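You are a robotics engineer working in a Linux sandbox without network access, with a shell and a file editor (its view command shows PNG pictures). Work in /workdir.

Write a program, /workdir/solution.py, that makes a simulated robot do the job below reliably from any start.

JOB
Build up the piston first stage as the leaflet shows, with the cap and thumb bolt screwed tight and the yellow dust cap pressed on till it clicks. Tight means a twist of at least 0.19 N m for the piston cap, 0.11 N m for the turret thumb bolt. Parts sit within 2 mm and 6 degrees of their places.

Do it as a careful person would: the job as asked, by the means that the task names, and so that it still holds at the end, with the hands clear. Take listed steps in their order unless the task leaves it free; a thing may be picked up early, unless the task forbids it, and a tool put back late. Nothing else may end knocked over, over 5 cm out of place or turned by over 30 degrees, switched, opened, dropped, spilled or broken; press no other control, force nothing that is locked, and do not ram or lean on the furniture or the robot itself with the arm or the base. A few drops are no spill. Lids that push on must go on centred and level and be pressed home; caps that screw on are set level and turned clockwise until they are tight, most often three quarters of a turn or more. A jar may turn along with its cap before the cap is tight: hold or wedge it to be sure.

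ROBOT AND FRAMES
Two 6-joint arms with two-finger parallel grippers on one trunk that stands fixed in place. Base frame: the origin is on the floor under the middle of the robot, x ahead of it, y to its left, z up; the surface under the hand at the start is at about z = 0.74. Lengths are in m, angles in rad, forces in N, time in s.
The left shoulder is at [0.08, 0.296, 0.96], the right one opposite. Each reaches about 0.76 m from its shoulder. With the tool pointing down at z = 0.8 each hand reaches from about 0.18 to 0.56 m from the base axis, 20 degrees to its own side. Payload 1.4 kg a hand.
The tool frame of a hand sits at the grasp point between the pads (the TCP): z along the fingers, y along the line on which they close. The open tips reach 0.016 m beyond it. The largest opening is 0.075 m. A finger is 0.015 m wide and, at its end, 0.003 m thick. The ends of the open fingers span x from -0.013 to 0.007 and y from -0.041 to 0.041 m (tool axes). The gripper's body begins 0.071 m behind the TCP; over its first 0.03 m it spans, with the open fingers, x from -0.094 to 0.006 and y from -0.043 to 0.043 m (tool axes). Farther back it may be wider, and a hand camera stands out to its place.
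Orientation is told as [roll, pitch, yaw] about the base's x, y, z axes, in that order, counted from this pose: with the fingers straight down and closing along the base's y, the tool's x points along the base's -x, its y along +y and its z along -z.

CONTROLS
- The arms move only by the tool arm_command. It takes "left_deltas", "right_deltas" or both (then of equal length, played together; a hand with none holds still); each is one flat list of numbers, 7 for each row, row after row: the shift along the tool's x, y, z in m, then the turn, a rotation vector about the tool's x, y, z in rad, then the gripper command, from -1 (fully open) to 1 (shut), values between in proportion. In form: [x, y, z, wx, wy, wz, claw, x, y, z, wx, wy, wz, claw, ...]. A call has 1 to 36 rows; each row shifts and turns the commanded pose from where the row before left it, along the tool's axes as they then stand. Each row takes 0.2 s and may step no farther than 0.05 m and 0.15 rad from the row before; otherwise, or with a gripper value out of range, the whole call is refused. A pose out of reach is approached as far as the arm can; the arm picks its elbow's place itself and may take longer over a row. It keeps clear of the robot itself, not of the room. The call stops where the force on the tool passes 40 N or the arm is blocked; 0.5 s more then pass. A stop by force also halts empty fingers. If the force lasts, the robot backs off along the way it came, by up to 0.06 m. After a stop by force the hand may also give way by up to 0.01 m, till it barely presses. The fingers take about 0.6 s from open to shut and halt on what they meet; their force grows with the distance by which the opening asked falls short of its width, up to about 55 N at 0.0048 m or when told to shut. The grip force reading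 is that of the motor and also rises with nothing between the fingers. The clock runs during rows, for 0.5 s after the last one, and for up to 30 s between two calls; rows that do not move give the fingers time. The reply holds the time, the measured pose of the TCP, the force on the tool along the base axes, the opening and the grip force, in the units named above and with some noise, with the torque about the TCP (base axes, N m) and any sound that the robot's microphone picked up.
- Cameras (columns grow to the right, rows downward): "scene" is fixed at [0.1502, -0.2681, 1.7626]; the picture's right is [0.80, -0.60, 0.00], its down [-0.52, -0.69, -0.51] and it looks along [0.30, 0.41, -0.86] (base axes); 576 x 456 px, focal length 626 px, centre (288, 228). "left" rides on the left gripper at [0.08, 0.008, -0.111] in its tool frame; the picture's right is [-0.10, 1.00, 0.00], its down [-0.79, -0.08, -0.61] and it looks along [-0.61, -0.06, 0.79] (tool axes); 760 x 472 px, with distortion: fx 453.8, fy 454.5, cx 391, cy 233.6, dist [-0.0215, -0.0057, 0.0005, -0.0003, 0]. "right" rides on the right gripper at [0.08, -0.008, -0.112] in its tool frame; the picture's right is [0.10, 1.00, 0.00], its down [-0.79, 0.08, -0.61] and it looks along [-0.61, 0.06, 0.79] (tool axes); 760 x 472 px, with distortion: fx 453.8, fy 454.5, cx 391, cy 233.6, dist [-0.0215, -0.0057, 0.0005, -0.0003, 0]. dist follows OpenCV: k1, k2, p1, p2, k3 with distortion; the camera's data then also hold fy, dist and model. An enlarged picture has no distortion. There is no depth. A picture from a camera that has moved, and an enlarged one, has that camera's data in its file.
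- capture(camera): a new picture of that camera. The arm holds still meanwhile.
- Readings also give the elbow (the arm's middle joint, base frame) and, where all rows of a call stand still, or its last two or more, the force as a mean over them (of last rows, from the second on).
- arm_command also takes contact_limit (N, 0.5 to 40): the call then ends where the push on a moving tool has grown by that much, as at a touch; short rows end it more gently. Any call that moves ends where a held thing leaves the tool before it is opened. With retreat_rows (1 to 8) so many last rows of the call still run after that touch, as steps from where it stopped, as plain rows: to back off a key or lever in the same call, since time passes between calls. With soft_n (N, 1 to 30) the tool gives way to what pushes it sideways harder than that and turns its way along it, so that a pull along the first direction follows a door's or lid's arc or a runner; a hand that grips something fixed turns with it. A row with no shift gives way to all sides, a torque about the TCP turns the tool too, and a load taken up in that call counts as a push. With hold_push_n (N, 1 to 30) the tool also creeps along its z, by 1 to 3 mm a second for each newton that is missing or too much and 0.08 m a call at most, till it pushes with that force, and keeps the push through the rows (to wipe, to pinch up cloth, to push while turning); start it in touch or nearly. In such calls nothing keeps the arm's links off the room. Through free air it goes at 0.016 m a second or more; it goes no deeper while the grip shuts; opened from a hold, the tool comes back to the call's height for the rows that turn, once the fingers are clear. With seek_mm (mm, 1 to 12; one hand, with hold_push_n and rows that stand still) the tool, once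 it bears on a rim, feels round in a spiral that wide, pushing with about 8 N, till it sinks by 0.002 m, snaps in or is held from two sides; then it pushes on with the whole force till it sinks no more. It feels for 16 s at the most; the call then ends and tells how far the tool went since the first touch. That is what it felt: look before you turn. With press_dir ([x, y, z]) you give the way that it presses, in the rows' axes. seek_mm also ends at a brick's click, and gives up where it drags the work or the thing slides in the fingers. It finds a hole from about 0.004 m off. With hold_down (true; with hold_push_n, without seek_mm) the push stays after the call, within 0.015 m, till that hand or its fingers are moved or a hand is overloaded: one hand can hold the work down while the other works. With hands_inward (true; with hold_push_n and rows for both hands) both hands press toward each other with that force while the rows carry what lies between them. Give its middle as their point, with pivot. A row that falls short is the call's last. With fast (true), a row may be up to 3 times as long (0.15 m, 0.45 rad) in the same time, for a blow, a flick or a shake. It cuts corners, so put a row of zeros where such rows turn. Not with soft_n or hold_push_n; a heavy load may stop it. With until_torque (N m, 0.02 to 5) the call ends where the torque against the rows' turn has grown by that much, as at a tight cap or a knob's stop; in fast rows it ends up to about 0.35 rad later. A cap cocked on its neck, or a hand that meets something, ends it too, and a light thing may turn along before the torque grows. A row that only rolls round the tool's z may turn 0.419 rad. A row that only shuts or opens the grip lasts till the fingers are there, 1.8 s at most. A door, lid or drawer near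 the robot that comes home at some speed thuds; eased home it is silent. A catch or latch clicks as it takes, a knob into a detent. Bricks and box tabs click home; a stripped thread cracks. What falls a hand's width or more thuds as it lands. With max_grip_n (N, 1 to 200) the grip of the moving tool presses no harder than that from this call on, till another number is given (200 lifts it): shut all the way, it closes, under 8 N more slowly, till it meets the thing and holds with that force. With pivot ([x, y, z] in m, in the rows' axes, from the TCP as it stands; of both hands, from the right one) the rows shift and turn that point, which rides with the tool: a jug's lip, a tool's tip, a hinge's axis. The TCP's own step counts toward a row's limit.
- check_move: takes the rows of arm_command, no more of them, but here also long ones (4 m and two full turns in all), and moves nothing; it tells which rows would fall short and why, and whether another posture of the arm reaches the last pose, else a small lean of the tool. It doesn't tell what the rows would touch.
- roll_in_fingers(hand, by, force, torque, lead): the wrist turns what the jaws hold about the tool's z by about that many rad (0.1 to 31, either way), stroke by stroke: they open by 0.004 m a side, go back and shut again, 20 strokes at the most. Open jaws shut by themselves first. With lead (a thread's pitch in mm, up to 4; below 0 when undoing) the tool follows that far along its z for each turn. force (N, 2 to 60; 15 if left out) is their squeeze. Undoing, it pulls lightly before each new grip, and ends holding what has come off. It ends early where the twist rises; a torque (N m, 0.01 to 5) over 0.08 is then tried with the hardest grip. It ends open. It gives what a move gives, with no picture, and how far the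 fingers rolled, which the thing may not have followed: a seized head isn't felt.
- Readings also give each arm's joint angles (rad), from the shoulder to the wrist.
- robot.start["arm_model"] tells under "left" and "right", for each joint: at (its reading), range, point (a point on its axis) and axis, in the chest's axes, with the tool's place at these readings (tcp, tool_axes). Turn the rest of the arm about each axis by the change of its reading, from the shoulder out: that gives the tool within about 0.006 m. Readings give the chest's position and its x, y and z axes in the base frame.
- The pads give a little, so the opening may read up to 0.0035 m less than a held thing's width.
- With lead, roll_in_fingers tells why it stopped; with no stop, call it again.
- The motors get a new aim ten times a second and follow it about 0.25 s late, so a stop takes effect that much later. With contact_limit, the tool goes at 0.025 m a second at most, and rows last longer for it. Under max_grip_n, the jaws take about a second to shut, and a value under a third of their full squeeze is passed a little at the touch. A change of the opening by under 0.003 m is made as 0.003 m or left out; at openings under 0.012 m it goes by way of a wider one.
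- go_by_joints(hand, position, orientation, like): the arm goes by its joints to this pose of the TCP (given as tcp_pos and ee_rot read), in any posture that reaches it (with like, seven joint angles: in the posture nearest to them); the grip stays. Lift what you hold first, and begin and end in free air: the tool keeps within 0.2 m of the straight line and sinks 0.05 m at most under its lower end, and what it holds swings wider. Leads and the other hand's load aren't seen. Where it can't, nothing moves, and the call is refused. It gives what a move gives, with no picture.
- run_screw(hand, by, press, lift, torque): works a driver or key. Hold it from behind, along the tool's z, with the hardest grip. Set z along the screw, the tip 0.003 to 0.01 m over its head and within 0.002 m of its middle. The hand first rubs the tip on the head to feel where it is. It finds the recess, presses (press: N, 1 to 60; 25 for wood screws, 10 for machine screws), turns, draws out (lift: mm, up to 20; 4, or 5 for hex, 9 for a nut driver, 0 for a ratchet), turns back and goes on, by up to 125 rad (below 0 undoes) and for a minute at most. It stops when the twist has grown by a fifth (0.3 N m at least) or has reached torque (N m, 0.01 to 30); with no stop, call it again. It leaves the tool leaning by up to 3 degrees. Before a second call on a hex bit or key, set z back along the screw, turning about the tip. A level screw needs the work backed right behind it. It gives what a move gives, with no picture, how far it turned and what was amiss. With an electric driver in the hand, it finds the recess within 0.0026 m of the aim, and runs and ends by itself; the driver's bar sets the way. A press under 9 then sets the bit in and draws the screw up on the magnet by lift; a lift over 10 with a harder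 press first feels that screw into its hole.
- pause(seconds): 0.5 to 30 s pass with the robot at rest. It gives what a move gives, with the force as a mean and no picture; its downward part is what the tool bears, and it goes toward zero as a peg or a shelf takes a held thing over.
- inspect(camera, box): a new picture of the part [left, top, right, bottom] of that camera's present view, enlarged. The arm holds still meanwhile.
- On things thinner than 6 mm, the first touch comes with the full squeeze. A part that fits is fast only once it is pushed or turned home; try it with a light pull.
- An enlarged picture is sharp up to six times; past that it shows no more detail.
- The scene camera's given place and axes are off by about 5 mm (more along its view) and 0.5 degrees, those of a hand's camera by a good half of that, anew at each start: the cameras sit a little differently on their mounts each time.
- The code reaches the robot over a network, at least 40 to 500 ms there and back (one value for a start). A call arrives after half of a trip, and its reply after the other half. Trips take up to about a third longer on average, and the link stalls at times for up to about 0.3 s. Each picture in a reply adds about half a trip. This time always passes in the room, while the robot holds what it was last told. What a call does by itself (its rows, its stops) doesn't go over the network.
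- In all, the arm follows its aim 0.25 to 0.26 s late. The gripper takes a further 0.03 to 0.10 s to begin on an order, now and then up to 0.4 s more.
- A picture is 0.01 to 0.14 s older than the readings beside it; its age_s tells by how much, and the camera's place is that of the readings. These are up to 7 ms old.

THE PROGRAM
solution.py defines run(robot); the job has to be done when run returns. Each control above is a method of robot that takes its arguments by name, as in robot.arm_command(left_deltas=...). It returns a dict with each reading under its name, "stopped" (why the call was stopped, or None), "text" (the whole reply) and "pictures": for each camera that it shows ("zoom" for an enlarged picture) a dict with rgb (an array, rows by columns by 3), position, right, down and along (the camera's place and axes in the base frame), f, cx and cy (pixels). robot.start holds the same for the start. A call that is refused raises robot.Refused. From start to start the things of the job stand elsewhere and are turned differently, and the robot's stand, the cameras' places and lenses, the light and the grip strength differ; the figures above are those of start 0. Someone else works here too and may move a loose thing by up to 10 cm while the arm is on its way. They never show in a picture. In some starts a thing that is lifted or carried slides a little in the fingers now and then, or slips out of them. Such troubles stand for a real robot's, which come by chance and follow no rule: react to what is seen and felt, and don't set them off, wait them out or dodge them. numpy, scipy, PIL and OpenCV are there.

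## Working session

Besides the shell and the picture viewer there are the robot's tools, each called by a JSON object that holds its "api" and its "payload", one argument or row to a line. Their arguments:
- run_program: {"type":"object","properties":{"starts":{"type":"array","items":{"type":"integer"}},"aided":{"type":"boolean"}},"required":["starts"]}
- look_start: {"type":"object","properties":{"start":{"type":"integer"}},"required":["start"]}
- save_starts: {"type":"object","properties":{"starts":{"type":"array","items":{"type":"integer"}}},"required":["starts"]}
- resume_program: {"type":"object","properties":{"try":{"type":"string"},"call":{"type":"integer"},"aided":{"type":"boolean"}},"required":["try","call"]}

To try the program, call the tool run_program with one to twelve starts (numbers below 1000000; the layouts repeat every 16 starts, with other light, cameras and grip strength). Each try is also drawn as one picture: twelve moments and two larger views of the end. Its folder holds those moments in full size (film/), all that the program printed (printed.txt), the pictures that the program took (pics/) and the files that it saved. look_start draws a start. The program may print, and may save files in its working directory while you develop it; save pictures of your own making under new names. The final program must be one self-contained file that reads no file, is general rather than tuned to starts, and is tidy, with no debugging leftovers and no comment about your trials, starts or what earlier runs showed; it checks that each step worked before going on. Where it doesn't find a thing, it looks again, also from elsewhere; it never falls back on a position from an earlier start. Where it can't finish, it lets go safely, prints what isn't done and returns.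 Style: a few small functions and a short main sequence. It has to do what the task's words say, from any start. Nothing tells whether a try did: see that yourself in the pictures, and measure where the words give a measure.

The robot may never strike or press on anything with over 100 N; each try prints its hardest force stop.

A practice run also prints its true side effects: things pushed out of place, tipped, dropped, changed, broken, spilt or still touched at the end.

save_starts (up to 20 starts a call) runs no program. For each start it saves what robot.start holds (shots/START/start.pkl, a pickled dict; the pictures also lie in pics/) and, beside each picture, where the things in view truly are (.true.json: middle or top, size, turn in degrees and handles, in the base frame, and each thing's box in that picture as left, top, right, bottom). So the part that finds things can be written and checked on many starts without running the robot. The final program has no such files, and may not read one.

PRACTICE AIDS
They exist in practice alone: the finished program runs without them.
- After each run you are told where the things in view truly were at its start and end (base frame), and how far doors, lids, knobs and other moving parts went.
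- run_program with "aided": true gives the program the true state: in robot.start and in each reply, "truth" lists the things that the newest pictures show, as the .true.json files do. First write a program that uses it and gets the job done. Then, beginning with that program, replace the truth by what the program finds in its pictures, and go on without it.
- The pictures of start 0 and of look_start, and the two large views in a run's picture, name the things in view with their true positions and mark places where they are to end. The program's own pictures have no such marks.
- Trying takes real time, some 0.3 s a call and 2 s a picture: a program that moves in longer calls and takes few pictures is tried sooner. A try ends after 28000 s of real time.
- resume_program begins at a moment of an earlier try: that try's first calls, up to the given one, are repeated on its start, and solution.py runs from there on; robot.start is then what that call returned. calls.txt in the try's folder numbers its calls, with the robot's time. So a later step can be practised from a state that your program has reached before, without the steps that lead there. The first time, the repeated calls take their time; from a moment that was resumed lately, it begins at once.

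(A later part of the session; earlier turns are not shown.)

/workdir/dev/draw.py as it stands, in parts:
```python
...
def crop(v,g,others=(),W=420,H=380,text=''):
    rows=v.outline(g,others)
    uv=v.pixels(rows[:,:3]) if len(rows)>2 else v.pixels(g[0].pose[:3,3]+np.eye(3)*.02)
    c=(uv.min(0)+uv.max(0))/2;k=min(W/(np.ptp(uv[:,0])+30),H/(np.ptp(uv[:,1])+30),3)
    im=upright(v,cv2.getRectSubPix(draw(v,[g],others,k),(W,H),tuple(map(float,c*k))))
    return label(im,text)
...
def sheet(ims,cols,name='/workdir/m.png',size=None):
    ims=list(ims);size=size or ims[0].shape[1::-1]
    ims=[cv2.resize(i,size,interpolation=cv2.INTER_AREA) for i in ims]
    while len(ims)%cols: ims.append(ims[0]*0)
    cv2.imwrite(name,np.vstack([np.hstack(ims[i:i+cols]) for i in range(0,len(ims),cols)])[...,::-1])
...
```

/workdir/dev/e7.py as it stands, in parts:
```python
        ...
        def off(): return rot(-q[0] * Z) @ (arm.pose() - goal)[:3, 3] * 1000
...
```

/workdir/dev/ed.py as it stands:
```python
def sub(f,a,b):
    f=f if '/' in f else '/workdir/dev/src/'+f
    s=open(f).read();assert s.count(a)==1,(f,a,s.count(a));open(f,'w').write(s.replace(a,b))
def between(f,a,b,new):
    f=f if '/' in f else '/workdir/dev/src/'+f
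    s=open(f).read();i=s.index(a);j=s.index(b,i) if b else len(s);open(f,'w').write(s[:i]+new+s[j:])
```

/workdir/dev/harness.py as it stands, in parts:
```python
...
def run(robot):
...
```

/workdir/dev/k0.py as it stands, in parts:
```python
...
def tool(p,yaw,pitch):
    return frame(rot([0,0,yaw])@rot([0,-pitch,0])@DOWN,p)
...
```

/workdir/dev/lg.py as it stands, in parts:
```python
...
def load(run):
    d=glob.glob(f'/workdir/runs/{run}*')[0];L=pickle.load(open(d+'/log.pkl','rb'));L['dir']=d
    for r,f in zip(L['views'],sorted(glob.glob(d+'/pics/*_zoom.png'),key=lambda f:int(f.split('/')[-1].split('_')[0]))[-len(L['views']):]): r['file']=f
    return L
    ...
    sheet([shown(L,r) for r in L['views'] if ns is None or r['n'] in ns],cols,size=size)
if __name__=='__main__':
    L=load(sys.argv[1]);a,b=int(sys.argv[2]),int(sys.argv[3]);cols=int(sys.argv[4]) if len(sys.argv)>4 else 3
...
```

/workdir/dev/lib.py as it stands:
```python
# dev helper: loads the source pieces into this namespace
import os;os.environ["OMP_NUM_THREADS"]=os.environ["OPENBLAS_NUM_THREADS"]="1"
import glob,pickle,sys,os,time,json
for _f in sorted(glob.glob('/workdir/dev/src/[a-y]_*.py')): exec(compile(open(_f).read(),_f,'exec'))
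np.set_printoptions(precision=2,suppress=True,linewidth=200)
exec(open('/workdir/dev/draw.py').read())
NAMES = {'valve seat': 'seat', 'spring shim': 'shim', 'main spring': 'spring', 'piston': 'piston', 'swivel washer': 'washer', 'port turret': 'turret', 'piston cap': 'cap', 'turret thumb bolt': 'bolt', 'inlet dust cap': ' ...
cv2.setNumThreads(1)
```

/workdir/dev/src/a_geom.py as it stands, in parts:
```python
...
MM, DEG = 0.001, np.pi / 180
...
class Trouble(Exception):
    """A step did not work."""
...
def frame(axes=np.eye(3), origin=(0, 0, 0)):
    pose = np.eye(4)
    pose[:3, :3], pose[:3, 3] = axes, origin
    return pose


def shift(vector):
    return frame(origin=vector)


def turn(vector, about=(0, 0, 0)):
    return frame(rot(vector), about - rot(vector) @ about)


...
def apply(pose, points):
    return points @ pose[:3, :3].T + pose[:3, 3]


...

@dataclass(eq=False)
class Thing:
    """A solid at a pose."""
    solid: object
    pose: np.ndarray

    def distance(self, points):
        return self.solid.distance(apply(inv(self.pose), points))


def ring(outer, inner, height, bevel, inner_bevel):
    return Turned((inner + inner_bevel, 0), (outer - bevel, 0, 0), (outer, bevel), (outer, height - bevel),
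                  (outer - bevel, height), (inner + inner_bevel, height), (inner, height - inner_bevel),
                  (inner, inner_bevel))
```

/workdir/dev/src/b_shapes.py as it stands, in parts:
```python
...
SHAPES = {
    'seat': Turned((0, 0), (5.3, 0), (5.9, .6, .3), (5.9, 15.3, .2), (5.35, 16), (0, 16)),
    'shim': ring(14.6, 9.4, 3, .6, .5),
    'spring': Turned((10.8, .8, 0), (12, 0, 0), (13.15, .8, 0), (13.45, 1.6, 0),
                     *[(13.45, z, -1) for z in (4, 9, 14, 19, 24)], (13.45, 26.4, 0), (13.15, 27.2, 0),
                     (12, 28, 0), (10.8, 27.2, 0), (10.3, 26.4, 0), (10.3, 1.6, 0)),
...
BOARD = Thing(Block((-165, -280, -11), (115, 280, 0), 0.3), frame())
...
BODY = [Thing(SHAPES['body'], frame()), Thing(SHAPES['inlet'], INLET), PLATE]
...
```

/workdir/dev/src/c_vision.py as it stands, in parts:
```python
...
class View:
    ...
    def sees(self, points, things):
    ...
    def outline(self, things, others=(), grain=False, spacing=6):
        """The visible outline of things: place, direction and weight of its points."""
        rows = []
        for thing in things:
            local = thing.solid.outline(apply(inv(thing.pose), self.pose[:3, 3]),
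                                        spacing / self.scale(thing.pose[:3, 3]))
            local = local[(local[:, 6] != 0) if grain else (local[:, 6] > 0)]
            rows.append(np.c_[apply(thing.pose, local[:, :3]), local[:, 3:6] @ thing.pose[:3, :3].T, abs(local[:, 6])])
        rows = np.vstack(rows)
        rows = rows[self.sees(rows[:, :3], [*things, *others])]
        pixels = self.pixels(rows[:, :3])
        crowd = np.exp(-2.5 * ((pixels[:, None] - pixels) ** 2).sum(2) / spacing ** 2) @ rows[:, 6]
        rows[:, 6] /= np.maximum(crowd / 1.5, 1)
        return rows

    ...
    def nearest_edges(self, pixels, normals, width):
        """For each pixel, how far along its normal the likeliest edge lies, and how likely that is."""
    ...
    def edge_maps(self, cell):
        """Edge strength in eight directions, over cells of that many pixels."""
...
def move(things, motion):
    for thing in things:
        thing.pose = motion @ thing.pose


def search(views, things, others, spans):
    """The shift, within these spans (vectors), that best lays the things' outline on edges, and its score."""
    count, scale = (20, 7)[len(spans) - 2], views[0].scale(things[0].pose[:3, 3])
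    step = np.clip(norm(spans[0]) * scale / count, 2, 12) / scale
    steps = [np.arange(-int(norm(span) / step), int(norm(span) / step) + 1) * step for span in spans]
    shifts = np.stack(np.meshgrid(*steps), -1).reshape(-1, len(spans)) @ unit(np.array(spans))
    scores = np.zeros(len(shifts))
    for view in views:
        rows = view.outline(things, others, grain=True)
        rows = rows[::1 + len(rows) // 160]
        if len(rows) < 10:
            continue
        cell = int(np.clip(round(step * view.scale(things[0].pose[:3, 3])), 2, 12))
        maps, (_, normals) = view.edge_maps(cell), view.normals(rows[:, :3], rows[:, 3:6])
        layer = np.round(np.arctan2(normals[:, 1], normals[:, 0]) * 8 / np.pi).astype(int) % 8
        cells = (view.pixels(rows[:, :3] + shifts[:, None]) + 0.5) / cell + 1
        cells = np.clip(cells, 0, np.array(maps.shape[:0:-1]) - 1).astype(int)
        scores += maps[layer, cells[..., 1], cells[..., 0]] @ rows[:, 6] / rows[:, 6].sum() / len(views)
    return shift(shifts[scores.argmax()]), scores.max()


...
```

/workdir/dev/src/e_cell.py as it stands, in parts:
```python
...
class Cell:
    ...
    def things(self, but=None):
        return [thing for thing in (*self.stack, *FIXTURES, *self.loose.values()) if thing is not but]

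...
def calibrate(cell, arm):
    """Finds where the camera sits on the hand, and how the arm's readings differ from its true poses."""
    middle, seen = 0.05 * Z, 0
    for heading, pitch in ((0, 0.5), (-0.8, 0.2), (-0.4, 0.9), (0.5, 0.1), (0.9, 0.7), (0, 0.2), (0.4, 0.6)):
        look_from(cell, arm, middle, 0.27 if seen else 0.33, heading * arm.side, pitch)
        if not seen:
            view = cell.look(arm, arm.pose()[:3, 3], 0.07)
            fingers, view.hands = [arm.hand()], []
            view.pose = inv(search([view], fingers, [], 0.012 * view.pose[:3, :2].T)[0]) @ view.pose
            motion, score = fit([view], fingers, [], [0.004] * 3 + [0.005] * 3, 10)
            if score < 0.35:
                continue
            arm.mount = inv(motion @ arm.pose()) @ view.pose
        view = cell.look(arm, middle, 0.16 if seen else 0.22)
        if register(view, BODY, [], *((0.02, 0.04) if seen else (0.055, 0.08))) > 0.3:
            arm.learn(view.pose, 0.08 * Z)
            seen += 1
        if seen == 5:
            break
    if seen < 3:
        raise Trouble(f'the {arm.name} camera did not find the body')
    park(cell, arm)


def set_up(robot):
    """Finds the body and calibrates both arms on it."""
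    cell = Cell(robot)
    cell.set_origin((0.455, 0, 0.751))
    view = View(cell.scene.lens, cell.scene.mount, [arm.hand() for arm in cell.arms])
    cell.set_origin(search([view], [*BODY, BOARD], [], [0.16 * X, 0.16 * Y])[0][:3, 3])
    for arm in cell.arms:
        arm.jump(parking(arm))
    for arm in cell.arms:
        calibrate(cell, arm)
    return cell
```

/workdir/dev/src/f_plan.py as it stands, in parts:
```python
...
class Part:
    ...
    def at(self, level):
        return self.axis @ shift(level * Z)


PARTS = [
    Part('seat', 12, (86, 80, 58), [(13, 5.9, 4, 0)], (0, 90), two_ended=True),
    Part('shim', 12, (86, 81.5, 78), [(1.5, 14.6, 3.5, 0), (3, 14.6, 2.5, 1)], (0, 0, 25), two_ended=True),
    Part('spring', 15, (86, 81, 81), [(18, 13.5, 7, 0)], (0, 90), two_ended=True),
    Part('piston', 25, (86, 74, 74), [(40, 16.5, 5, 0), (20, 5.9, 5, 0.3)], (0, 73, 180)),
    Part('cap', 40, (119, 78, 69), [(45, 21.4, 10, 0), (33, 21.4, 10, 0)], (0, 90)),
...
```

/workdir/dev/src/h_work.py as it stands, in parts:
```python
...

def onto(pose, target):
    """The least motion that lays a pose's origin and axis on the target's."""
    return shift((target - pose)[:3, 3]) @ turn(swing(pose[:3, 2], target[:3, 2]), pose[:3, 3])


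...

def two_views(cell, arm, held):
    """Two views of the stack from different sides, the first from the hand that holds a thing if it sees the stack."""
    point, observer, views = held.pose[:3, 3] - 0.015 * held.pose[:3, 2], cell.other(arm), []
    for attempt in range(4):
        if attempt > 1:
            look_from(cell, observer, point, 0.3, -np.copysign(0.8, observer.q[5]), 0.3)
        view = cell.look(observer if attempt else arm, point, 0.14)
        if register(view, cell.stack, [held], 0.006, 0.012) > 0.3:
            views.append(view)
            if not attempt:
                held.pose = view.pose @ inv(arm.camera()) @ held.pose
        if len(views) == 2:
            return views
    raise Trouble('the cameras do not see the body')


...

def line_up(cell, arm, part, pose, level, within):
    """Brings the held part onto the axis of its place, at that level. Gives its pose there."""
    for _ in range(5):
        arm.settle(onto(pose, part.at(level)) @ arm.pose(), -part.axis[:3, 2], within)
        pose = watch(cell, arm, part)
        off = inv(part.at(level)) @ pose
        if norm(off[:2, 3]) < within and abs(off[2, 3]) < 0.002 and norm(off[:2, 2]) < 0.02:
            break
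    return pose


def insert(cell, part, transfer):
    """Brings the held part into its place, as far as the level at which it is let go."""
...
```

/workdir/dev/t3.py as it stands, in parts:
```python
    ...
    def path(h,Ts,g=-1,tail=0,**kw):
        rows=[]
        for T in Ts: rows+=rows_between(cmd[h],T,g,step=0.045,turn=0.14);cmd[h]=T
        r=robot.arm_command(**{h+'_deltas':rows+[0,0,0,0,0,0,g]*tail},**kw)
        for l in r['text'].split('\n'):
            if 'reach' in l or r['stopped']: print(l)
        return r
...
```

```bash
cd /workdir; cp -r dev/src dev/src_ctx5; python3 - <<'E'
import sys; sys.path.insert(0,'dev')
from ed import *
between('c_vision.py','def search(views',None,'''@dataclass
class Sight:
    """Things to be found in a view, and others that may hide them.

    Each row of freedom is a shift and a turn by which they may be off. Sights that are taken together move by
    the same mix of their rows.
    """
    view: View
    things: list
    others: list
    freedom: np.ndarray

    def outline(self, motion=frame(), **options):
        return self.view.outline([Thing(thing.solid, motion @ thing.pose) for thing in self.things], self.others,
                                 **options)

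    def scale(self):
        return self.view.scale(self.things[0].pose[:3, 3])


def freedom(shifts, turns=0.0, axes=np.eye(3)):
    """Rows for shifts along three axes and for turns about them."""
    return np.kron(np.eye(2), axes[:3, :3].T) * np.r_[np.ones(3) * shifts, np.ones(3) * turns][:, None]


def search(*sights):
    """The shift of the first sight's things with which the most outline lies on edges, and its score."""
    spans = norm(sights[0].freedom[:, :3], axis=1)
    step = np.clip(spans.max() * sights[0].scale() / (7 if spans[:3].all() else 20), 2, 12) / sights[0].scale()
    mixes = [np.arange(-int(span / step), int(span / step) + 1) * step / max(span, step) for span in spans]
    mixes = np.stack(np.meshgrid(*mixes), -1).reshape(-1, len(spans))
    scores = np.zeros(len(mixes))
    for sight in sights:
        rows, view, cell = sight.outline(grain=True), sight.view, int(np.clip(round(step * sight.scale()), 2, 12))
        rows = rows[::1 + len(rows) // 160]
        maps, (_, normals) = view.edge_maps(cell), view.normals(rows[:, :3], rows[:, 3:6])
        layer = np.round(np.arctan2(normals[:, 1], normals[:, 0]) * 8 / np.pi).astype(int) % 8
        cells = (view.pixels(rows[:, :3] + (mixes @ sight.freedom)[:, None, :3]) + 0.5) / cell + 1
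        cells = np.clip(cells, 0, np.array(maps.shape[:0:-1]) - 1).astype(int)
        scores += maps[layer, cells[..., 1], cells[..., 0]] @ rows[:, 6] / max(rows[:, 6].sum(), 15)
    scores -= 0.002 * norm(mixes, axis=1)
    return shift(mixes[scores.argmax()] @ sights[0].freedom[:, :3]), scores.max() / len(sights)


def fit(width, *sights, least=15):
    """For each sight, the motion that lays its outline on edges up to about width pixels away.

    Also gives the share of each outline, or of that least number of its points, that then lies on an edge.
    """
    centre, mix = sights[0].things[0].pose[:3, 3], np.zeros(len(sights[0].freedom))
    motions = [frame()] * len(sights)
    for k, width in enumerate(np.r_[np.geomspace(width, 1.2, 8), 1.2]):
        if k in (0, 4):
            outlines = [(sight.outline(motion), inv(motion)) for sight, motion in zip(sights, motions)]
        normal, target, scores = np.eye(len(mix)), -mix, []
        for sight, motion, (rows, back) in zip(sights, motions, outlines):
            view, points = sight.view, apply(motion @ back, rows[:, :3])
            pixels, normals = view.normals(points, rows[:, 3:6] @ (motion @ back)[:3, :3].T)
            offset, likely = view.nearest_edges(pixels, normals, width)
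            slope = np.stack([((view.pixels(points + 1e-5 * axis) - pixels) * normals).sum(1) * 1e5
                              for axis in (X, Y, Z)], 1)
            slope = np.c_[slope, np.cross(points - apply(motion, centre), slope)] @ sight.freedom.T
            weight = likely * rows[:, 6] / (2 * width) ** 2
            normal, target = normal + slope.T @ (weight[:, None] * slope), target + slope.T @ (weight * offset)
            scores.append(likely @ rows[:, 6] / max(rows[:, 6].sum(), least))
        mix = mix + np.linalg.solve(normal, target)
        motions = [shift(state[:3]) @ turn(state[3:], centre) for state in (mix @ s.freedom for s in sights)]
    return motions, scores


def register(view, things, others, reach, tilt):
    """Corrects the view's camera pose by things whose places are known."""
    view.pose = inv(search(Sight(view, things, others, freedom([reach, reach, 0], 0, view.pose)))[0]) @ view.pose
    sight = Sight(view, things, others, freedom(reach, tilt))
    for width in (np.clip(reach * sight.scale() / 5, 5, 20), 4):
        (motion,), (score,) = fit(width, sight, least=100)
        view.pose = inv(motion) @ view.pose
    return score


''')
sub('c_vision.py','''        rows = np.vstack(rows)
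        rows = rows[self.sees(rows[:, :3], [*things, *others])]
''','''        rows = np.vstack(rows)
        rows = rows[self.sees(rows[:, :3], [*things, *others])]
        if len(rows) < 6:
            return np.array([[*things[0].pose[:3, 3], *Z, 0]])
''')
sub('e_cell.py','''            view.pose = inv(search([view], fingers, [], 0.012 * view.pose[:3, :2].T)[0]) @ view.pose
            motion, score = fit([view], fingers, [], [0.004] * 3 + [0.005] * 3, 10)
''','''            motion, _ = search(Sight(view, fingers, [], freedom([0.012, 0.012, 0], 0, view.pose)))
            view.pose = inv(motion) @ view.pose
            (motion,), (score,) = fit(10, Sight(view, fingers, [], freedom(0.004, 0.005)))
''')
sub('e_cell.py','''search([view], [*BODY, BOARD], [], [0.16 * X, 0.16 * Y])[0][:3, 3])''','''search(Sight(view, [*BODY, BOARD], [], freedom([0.16, 0.16, 0])))[0][:3, 3])''')
between('h_work.py','def two_views','def line_up','''def side_view(cell, arm, point, hiding):
    """A view of the stack round a point, with its camera's pose corrected by the stack."""
    for attempt in range(3):
        if attempt > 1:
            look_from(cell, arm, point, 0.3, -np.copysign(0.8, arm.q[5]), 0.3)
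        view = cell.look(arm, point, 0.14)
        if register(view, cell.stack, hiding, 0.006 * (1 + attempt), 0.012) > 0.3:
            return view
    raise Trouble(f'the {arm.name} camera does not see the body')


def in_fingers(view, tool, held, others):
    """Corrects the pose of a held thing, which may have slid or swung between the fingers, by the hand's view."""
    trials = []
    for angle in (0, 0.15, -0.15, 0.3, -0.3):
        trial = Thing(held.solid, turn(angle * tool[:3, 1], apply(tool, 0.012 * Z)) @ held.pose)
        move([trial], search(Sight(view, [trial], others, freedom([0.008, 0, 0.008], 0, tool)))[0])
        (motion,), (score,) = fit(7, Sight(view, [trial], others, freedom(*IN_GRIP, tool)))
        trials.append((score - 0.2 * abs(angle), motion @ trial.pose))
        if score > 0.5:
            break
    held.pose = max(trials, key=lambda trial: trial[0])[1]


def watch(cell, arm, part):
    """The true pose of the part in this arm's hand, from the views of both hands."""
    held = Thing(part.solid, arm.pose() @ arm.load.pose)
    point = apply(held.pose, -0.015 * Z)
    side, own = side_view(cell, cell.other(arm), point, [held]), cell.look(arm, point, 0.14)
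    side.hands, hand = own.hands, own.hands[cell.arms.index(arm)]
    in_fingers(own, hand.pose, held, cell.stack)
    motion, _ = search(Sight(side, [held], cell.stack, freedom(0.007)), Sight(own, cell.stack, [held], -freedom(0.007)))
    move([hand, own, held], motion)
    for width in (8, 4):
        of_load, of_hand, of_side = (np.kron(axis[:, None], rows) for axis, rows in zip(
            (X, Y, Z), (freedom(*IN_GRIP, hand.pose), freedom(0.003, 0.008), freedom(0.002, 0.005))))
        motions, scores = fit(width, Sight(own, [held], cell.stack, of_load), Sight(own, cell.stack, [held], -of_hand),
                              Sight(side, cell.stack, [held], -of_side),
                              Sight(side, [held], cell.stack, of_load + of_hand - of_side))
        move([held], motions[0])
        move([hand, own, held], inv(motions[1]))
        move([side], inv(motions[2]))
    arm.load.pose = inv(hand.pose) @ held.pose
    return held.pose, scores, own, side


''')
sub('h_work.py','def onto(','''IN_GRIP = [0.002, 0.0004, 0.002], [0.008, 0.04, 0.008]


def onto(''')
E
cat > dev/t12.py <<'E'
# offline replay of watch on run logs (old-format fits)
from lg import *
import re
P={p.name:p for p in PARTS}
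class A:
    def __init__(s,name,pose,mount): s.name,s.p,s.mount=name,pose,mount;s.q=np.zeros(6)
    def pose(s): return s.p
class C:
    def other(s,a): return s.arms[a is s.arms[0]]
    def look(s,eye,point,span): return view(s.L,s.recs[eye.name])
def look_from(*a): raise Trouble('no move')
import lib; lib.look_from=look_from
def pairs(L):
    V=L['views']
    for a,b in zip(V,V[1:]):
        if b['n']==a['n']+1 and a['eye']!=b['eye'] and 'scene' not in (a['eye'],b['eye']) and a['fits'] and b['fits'] and a['fits'][-1]['score']==b['fits'][-1]['score'] and a['span']==.14: yield a,b
def replay(run,names=None,pics=None):
    L=load(run);last=None;out=[]
    for a,b in pairs(L):
        name,old=a['fits'][-1]['things'][0]
        if names and name not in names: continue
        c=C();c.L=L;c.recs={a['eye']:a,b['eye']:b};c.arms=[A(n,h[1],None) for n,h in zip(('left','right'),a['hands'])]
        c.stack=things(a['fits'][0]['things']);arm=c.arms[a['eye']=='right']
        for t in c.stack[3:]:
            n=[k for k,s in SHAPES.items() if s is t.solid][0]
            if n in TRUE: t.pose=P[n].at(TRUE[n]*MM)
        if last is None or last[0]!=name or a['n']-last[2]>16: ld=inv(arm.p)@a['fits'][0]['others'][0][1]
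        else: ld=last[1]
        arm.load=Thing(SHAPES[name],ld);t=time.time()
        try: pose,sc,own,side=watch(c,arm,P[name])
        except Trouble as e: print(run,a['n'],name,e);continue
        last=(name,arm.load.pose,a['n']);o=inv(P[name].axis)@pose;oo=inv(P[name].axis)@old
        hand=pose@inv(arm.load.pose)
        print(run[-2:],a['n'],name,'xyz',o[:3,3]*1000,'tilt',o[:2,2]/DEG,'load',arm.load.pose[:3,3]*1000,'%.1f %.1f'%(np.arctan2(-arm.load.pose[0,2],-arm.load.pose[2,2])/DEG,arm.load.pose[1,2]/DEG),'herr',(apply(hand@inv(arm.p),pose[:3,3])-pose[:3,3])*1000,'sc',np.array(sc),'old',(oo-o)[:3,3]*1000,'%.1fs'%(time.time()-t))
        held=Thing(SHAPES[name],pose);out.append((a['n'],name,own,side,held,c.stack,sc))
    return out
TRUE=dict(seat=58,shim=78,spring=81,piston=74,cap=68.3,washer=125,turret=128)
if __name__=='__main__':
    for r in sys.argv[1].split(','): replay('017_start'+r,sys.argv[2].split(',') if len(sys.argv)>2 else None)
E
cd dev; python3 t12.py 39
```

```text
39 39 seat xyz [  3.87  -5.46 101.81] tilt [-0.42  0.47] load [ 3.85 -0.02 27.42] 22.4 -0.0 herr [0.75 0.23 0.77] sc [0.61 0.57 0.65 0.53] old [-0.   -0.64 -0.18] 0.8s
39 49 seat xyz [ 2.94  0.27 84.94] tilt [ 5.13 -4.78] load [ 2.79 -0.25 30.24] 29.3 -0.1 herr [ 1.75  1.34 -0.  ] sc [0.51 0.55 0.64 0.2 ] old [-1.58  1.73  2.73] 0.8s
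39 52 seat xyz [ 1.53 -1.48 87.26] tilt [ 3.37 -5.17] load [ 2.9  -0.18 29.77] 28.1 -0.1 herr [1.93 1.09 0.8 ] sc [0.48 0.55 0.62 0.2 ] old [-1.56  1.91  1.85] 0.8s
39 59 seat xyz [-0.05 -0.6  90.39] tilt [ 1.43 -0.42] load [ 4.11 -0.02 27.39] 24.4 -0.1 herr [1.89 1.15 0.76] sc [0.6  0.55 0.63 0.59] old [ 0.11 -0.13  0.37] 0.8s
39 68 seat xyz [-0.74  0.7  88.07] tilt [-0.4   1.14] load [ 3.78 -0.04 27.43] 22.5 -0.0 herr [1.87 1.17 0.8 ] sc [0.6  0.56 0.63 0.49] old [ 0.18 -0.    0.28] 0.8s
39 77 seat xyz [-0.23  0.2  89.64] tilt [-0.17 -0.6 ] load [ 4.45 -0.15 28.32] 22.2 -0.1 herr [1.93 1.08 0.69] sc [0.56 0.54 0.62 0.39] old [-0.17  0.18  0.18] 0.8s
39 80 seat xyz [ 2.15 -2.6  69.47] tilt [-1.26  0.48] load [ 2.26 -0.18 31.12] 21.0 -0.1 herr [ 2.7   0.23 -8.44] sc [0.47 0.17 0.62 0.5 ] old [-2.5   2.4  11.06] 0.8s
39 83 seat xyz [ 2.43 -2.77 69.22] tilt [-1.05  0.3 ] load [ 2.4  -0.22 30.95] 20.9 -0.1 herr [ 3.02 -0.03 -7.2 ] sc [0.34 0.16 0.63 0.24] old [-2.96  2.44  9.66] 0.8s
39 101 shim xyz [  0.    -2.35 106.45] tilt [-0.37  0.11] load [ 3.26 -0.02 10.44] 22.7 0.0 herr [0.79 0.16 0.65] sc [0.61 0.55 0.63 0.42] old [ 0.27 -0.21 -0.09] 0.8s
39 110 shim xyz [ 1.86  0.62 91.77] tilt [0.05 0.47] load [ 3.07 -0.11 10.79] 22.6 0.2 herr [2.17 0.85 1.37] sc [0.62 0.53 0.62 0.44] old [-0.21  0.12 -0.08] 0.8s
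39 119 shim xyz [-0.49  0.86 85.61] tilt [-0.63  0.61] load [ 3.03 -0.09 10.72] 21.6 0.4 herr [1.88 1.22 0.84] sc [0.58 0.54 0.62 0.44] old [-0.26 -0.43 -0.03] 0.8s
39 128 shim xyz [ 1.57 -0.72 90.65] tilt [0.09 0.01] load [ 2.99 -0.1  10.82] 21.7 0.5 herr [2.17 0.84 1.42] sc [0.61 0.53 0.62 0.46] old [-0.27 -0.13 -0.25] 0.9s
39 137 shim xyz [-0.7  -0.16 89.9 ] tilt [-0.67  0.97] load [ 2.93 -0.13 10.85] 20.7 0.5 herr [1.94 1.17 0.76] sc [0.62 0.53 0.61 0.42] old [-0.07  0.07  0.32] 0.8s
39 140 shim xyz [-0.91 -0.43 88.31] tilt [ 0.41 -0.13] load [ 3.05 -0.09 10.66] 20.8 0.5 herr [1.39 0.65 0.67] sc [0.6  0.53 0.62 0.48] old [ 0.01 -0.08  0.47] 0.9s
39 145 shim xyz [ 2.07 -2.77 84.66] tilt [ 10.04 -11.05] load [ 3.29 -0.21  9.74] 36.4 -0.5 herr [2.14 0.78 1.3 ] sc [0.58 0.53 0.62 0.41] old [ 2.32 -2.94 -3.77] 0.9s
39 148 shim xyz [ 2.02 -2.8  84.49] tilt [  9.5  -11.36] load [ 3.31 -0.1   9.78] 36.4 -1.1 herr [2.09 0.78 1.28] sc [0.6  0.55 0.63 0.41] old [ 3.53 -5.01 -5.4 ] 0.9s
39 168 spring xyz [  4.    -6.36 109.21] tilt [-1.08  1.23] load [ 7.72  0.05 25.94] 28.9 0.0 herr [0.61 0.43 0.98] sc [0.63 0.4  0.57 0.37] old [-0.05 -0.44 -0.74] 1.0s
39 173 spring xyz [ 0.97  0.81 89.41] tilt [-0.73 -0.73] load [ 7.58 -0.04 26.2 ] 28.5 0.3 herr [1.24 0.71 0.84] sc [0.5  0.43 0.54 0.36] old [-0.74 -0.22  0.07] 1.1s
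39 181 spring xyz [ 1.32  1.41 90.08] tilt [ 0.41 -1.99] load [ 8.47 -0.14 26.44] 30.2 0.5 herr [1.72 1.23 0.97] sc [0.43 0.43 0.55 0.43] old [-0.34  0.06  0.  ] 1.1s
39 186 spring xyz [ 1.07 -0.15 89.11] tilt [-1.14 -0.57] load [ 7.78 -0.04 25.5 ] 30.1 0.2 herr [1.8  1.03 0.72] sc [0.51 0.43 0.54 0.31] old [-0.05  0.21  0.19] 1.0s
39 195 spring xyz [ 0.29 -0.75 88.18] tilt [0.4  0.79] load [ 8.54 -0.   26.47] 29.7 0.1 herr [1.32 0.54 0.54] sc [0.54 0.43 0.56 0.34] old [ 0.28  0.74 -0.05] 1.0s
39 199 spring xyz [ 0.47 -0.36 89.34] tilt [-1.32  1.88] load [ 7.96  0.01 27.03] 27.2 -0.1 herr [1.83 1.11 0.7 ] sc [0.53 0.43 0.55 0.38] old [-0.1   0.21 -0.03] 1.1s
39 202 spring xyz [ 0.26 -0.57 81.04] tilt [-6.72  7.93] load [ 7.83  0.05 28.46] 18.8 0.2 herr [1.68 1.28 0.94] sc [0.46 0.45 0.55 0.27] old [-0.82  0.61  1.31] 1.1s
39 205 spring xyz [ 1.81 -2.4  76.36] tilt [-6.18  7.37] load [ 6.56 -0.13 30.47] 19.5 0.3 herr [1.78 1.1  0.72] sc [0.47 0.49 0.6  0.15] old [-2.65  2.27  1.22] 1.1s
39 225 piston xyz [ -0.34  -0.52 103.73] tilt [-0.44 -0.58] load [22.08  0.79 44.36] 29.9 -1.2 herr [ 0.35 -0.34 -0.06] sc [0.79 0.4  0.57 0.51] old [-0.25  0.45 -0.82] 1.1s
39 234 piston xyz [-0.04  0.96 90.24] tilt [-0.28  0.2 ] load [22.24  0.85 44.06] 30.2 -1.2 herr [1.3  0.61 0.54] sc [0.8  0.44 0.57 0.48] old [-0.02  0.18 -0.31] 1.2s
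39 244 piston xyz [-0.54  1.24 84.83] tilt [ 0.63 -0.03] load [22.23  0.8  44.07] 30.2 -1.1 herr [1.6  1.36 0.13] sc [0.81 0.45 0.55 0.51] old [-0.21 -0.23  0.2 ] 1.2s
39 250 piston xyz [ 0.61  0.08 89.85] tilt [ 0.13 -0.07] load [22.19  0.78 44.07] 30.2 -1.1 herr [1.71 1.25 0.85] sc [0.79 0.4  0.56 0.48] old [-0.39 -0.17 -0.49] 1.1s
39 254 piston xyz [ 0.14  0.18 80.89] tilt [ 0.11 -0.22] load [22.25  0.78 44.03] 30.3 -1.1 herr [1.58 1.31 0.14] sc [0.81 0.44 0.56 0.48] old [-0.09 -0.25  0.29] 1.2s
39 257 piston xyz [ 0.02 -0.02 73.58] tilt [ 0.06 -0.03] load [22.3   0.79 43.91] 30.2 -1.1 herr [1.51 1.42 0.22] sc [0.82 0.45 0.58 0.54] old [-0.22 -0.39 -0.  ] 1.2s
39 279 cap xyz [ -6.23  -3.19 129.61] tilt [0.54 0.06] load [33.73 -0.41 17.59] 66.8 0.4 herr [ 0.51 -0.08  0.19] sc [0.71 0.65 0.53 0.53] old [-0.16 -0.05  0.07] 1.2s
39 288 cap xyz [ -0.16   0.56 122.68] tilt [ 0.33 -0.16] load [33.74 -0.4  17.58] 66.8 0.4 herr [ 0.01 -0.31  1.37] sc [0.69 0.62 0.55 0.6 ] old [ 1.11  0.17 -0.01] 1.2s
39 298 cap xyz [ -0.93  -1.82 119.48] tilt [-0.51 -0.3 ] load [34.78 -0.36 17.59] 65.8 0.4 herr [ 1.22 -0.27  0.35] sc [0.61 0.66 0.56 0.52] old [0.74 0.08 0.25] 1.2s
39 303 cap xyz [ -1.81  -0.08 123.03] tilt [1.83 0.31] load [33.71 -0.41 17.62] 66.7 0.4 herr [ 0.07 -0.51  0.86] sc [0.69 0.7  0.54 0.56] old [ 0.78  0.17 -0.09] 1.3s
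39 308 cap xyz [ -1.07  -0.17 121.53] tilt [-0.14 -0.05] load [33.9  -0.34 17.35] 67.0 0.3 herr [-0.39 -0.49  1.39] sc [0.69 0.61 0.56 0.55] old [ 1.66  0.25 -0.2 ] 1.3s
39 317 cap xyz [  2.58  -0.71 122.87] tilt [-0.72  0.14] load [33.3  -0.47 18.17] 66.4 0.4 herr [ 3.68 -0.13  0.53] sc [0.69 0.59 0.46 0.53] old [-2.31 -1.24 -1.29] 1.2s
39 322 cap xyz [ -2.33  -0.58 113.92] tilt [-0.82  0.09] load [33.89 -0.4  17.57] 66.5 0.4 herr [-0.48 -0.78  1.11] sc [0.69 0.52 0.56 0.69] old [ 1.4   0.2  -0.28] 1.1s
39 325 cap xyz [-0.8  -1.8  77.87] tilt [-0.15 -0.25] load [33.58 -0.44 17.69] 66.8 0.4 herr [-0.06 -1.18  1.39] sc [0.62 0.46 0.64 0.53] old [0.6  0.1  0.08] 1.0s
39 446 washer xyz [ -0.16   1.14 175.8 ] tilt [-0.39  0.02] load [ 1.31  0.04 11.49] 15.1 0.4 herr [ 0.78 -0.66  0.54] sc [0.61 0.42 0.58 0.54] old [ 0.1  -0.09 -0.11] 0.8s
39 453 washer xyz [ -2.21   2.52 151.81] tilt [-0.38 -0.63] load [ 1.05  0.17 11.87] 15.0 0.6 herr [-1.03  1.08  0.79] sc [0.59 0.45 0.6  0.49] old [ 0.05  0.08 -0.07] 0.9s
39 458 washer xyz [  0.43  -0.19 153.7 ] tilt [-0.33 -0.22] load [ 1.25  0.07 11.57] 15.2 0.6 herr [-0.56  1.48  0.74] sc [0.61 0.49 0.58 0.49] old [ 0.01  0.01 -0.05] 0.9s
39 461 washer xyz [  0.17  -0.28 143.56] tilt [ 0.01 -0.14] load [ 1.21  0.08 11.74] 15.3 0.6 herr [-0.25  0.42  0.45] sc [0.58 0.49 0.58 0.48] old [-0.01  0.01 -0.07] 0.9s
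39 467 washer xyz [  0.32  -0.2  130.48] tilt [-0.03  0.08] load [ 1.6  -0.04 11.21] 15.5 0.8 herr [0.01 0.99 0.86] sc [0.55 0.54 0.61 0.48] old [ 0.07 -0.02 -0.03] 0.9s
39 485 turret xyz [  3.62   4.2  163.51] tilt [-0.12 -0.26] load [ 4.47 -0.11 22.83] 14.9 -0.0 herr [ 1.21  1.64 -1.52] sc [0.57 0.5  0.54 0.49] old [0.19 0.2  0.46] 1.1s
39 493 turret xyz [ -1.33   1.33 154.67] tilt [-0.37 -0.87] load [ 4.14 -0.14 22.8 ] 13.8 -0.1 herr [ 0.19  2.63 -1.37] sc [0.55 0.45 0.54 0.47] old [0.27 0.25 0.36] 1.1s
39 497 turret xyz [ -0.25  -0.19 151.96] tilt [0.55 0.06] load [ 4.14 -0.12 22.77] 13.8 -0.1 herr [ 0.09  2.5  -1.6 ] sc [0.55 0.46 0.55 0.47] old [0.21 0.24 0.4 ] 1.2s
39 501 turret xyz [ -0.28  -0.83 145.38] tilt [ 0.34 -0.01] load [ 4.23 -0.16 22.73] 13.9 0.0 herr [ 0.05  2.2  -1.38] sc [0.54 0.45 0.54 0.5 ] old [0.39 0.15 0.24] 1.1s
39 506 turret xyz [ -0.07  -0.61 128.28] tilt [-0.66 -0.48] load [ 3.84 -0.14 23.14] 13.7 0.2 herr [ 0.31  2.27 -1.02] sc [0.52 0.49 0.53 0.39] old [ 0.23 -0.15  0.17] 1.0s
39 525 bolt xyz [  1.87   4.09 176.86] tilt [-1.58 -1.63] load [ 4.43  0.32 28.6 ] 14.1 -0.1 herr [-0.04 -1.18  2.78] sc [0.6  0.44 0.5  0.34] old [-1.63  0.46 -0.16] 1.2s
39 533 bolt xyz [  0.39   1.62 153.48] tilt [-3.1   2.34] load [ 5.02  0.32 27.89] 14.3 -0.2 herr [-1.29  1.43  2.56] sc [0.56 0.47 0.51 0.3 ] old [-1.05 -1.76 -0.05] 1.5s
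39 539 bolt xyz [  1.14   0.67 152.88] tilt [-1.99 -3.24] load [ 4.37  0.44 28.75] 14.0 -0.3 herr [-0.67 -0.25  3.19] sc [0.58 0.41 0.5  0.3 ] old [-0.35 -1.   -1.09] 1.3s
39 547 bolt xyz [ -0.91   1.3  151.84] tilt [-0.86 -1.44] load [ 5.04  0.41 27.96] 14.4 -0.5 herr [-1.23  1.38  1.65] sc [0.55 0.44 0.5  0.24] old [-0.3  -0.7  -0.13] 1.3s
39 553 bolt xyz [  0.08  -0.13 152.99] tilt [-0.93 -1.  ] load [ 4.88  0.43 28.1 ] 14.3 -0.6 herr [-1.08  0.79  2.43] sc [0.57 0.45 0.49 0.3 ] old [-0.61 -0.64 -0.69] 1.3s
39 560 bolt xyz [  1.11   1.1  153.73] tilt [-1.24 -1.69] load [ 5.15  0.47 27.82] 14.5 -0.7 herr [-1.16  1.21  2.22] sc [0.55 0.45 0.5  0.3 ] old [-0.66 -0.29 -0.42] 1.3s
39 564 bolt xyz [ -0.19   2.05 143.96] tilt [-1.08 -1.12] load [ 4.47  0.62 29.03] 15.0 -0.8 herr [-1.21  1.23  2.1 ] sc [0.61 0.46 0.5  0.27] old [-1.   -2.22  0.67] 1.2s
39 567 bolt xyz [ -0.25   1.89 143.98] tilt [-0.91 -0.99] load [ 4.73  0.71 28.79] 15.2 -1.0 herr [-1.2   1.34  1.94] sc [0.58 0.46 0.5  0.3 ] old [-0.79 -1.96  0.57] 1.2s
```

```bash
cd /workdir/dev; cat > t13.py <<'E'
from t12 import *
import io,contextlib
ims=[]
for a in sys.argv[1:]:
    r,ns=a.split(':');ns=list(map(int,ns.split(',')));L=load('017_start'+r)
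    names={x['fits'][-1]['things'][0][0] for x in L['views'] if x['n'] in ns}
    with contextlib.redirect_stdout(io.StringIO()): out=replay('017_start'+r,names)
    for n,name,own,side,held,stack,sc in out:
        if n in ns: ims+=[crop(v,[held],stack,450,440,'%s %d %.2f'%(r,n,s)) for v,s in ((own,sc[0]),(side,sc[3]))]
sheet(ims,4)
E
python3 t13.py 39:49,59,80,202,199,553,564,317
```

```text
(no output)
```

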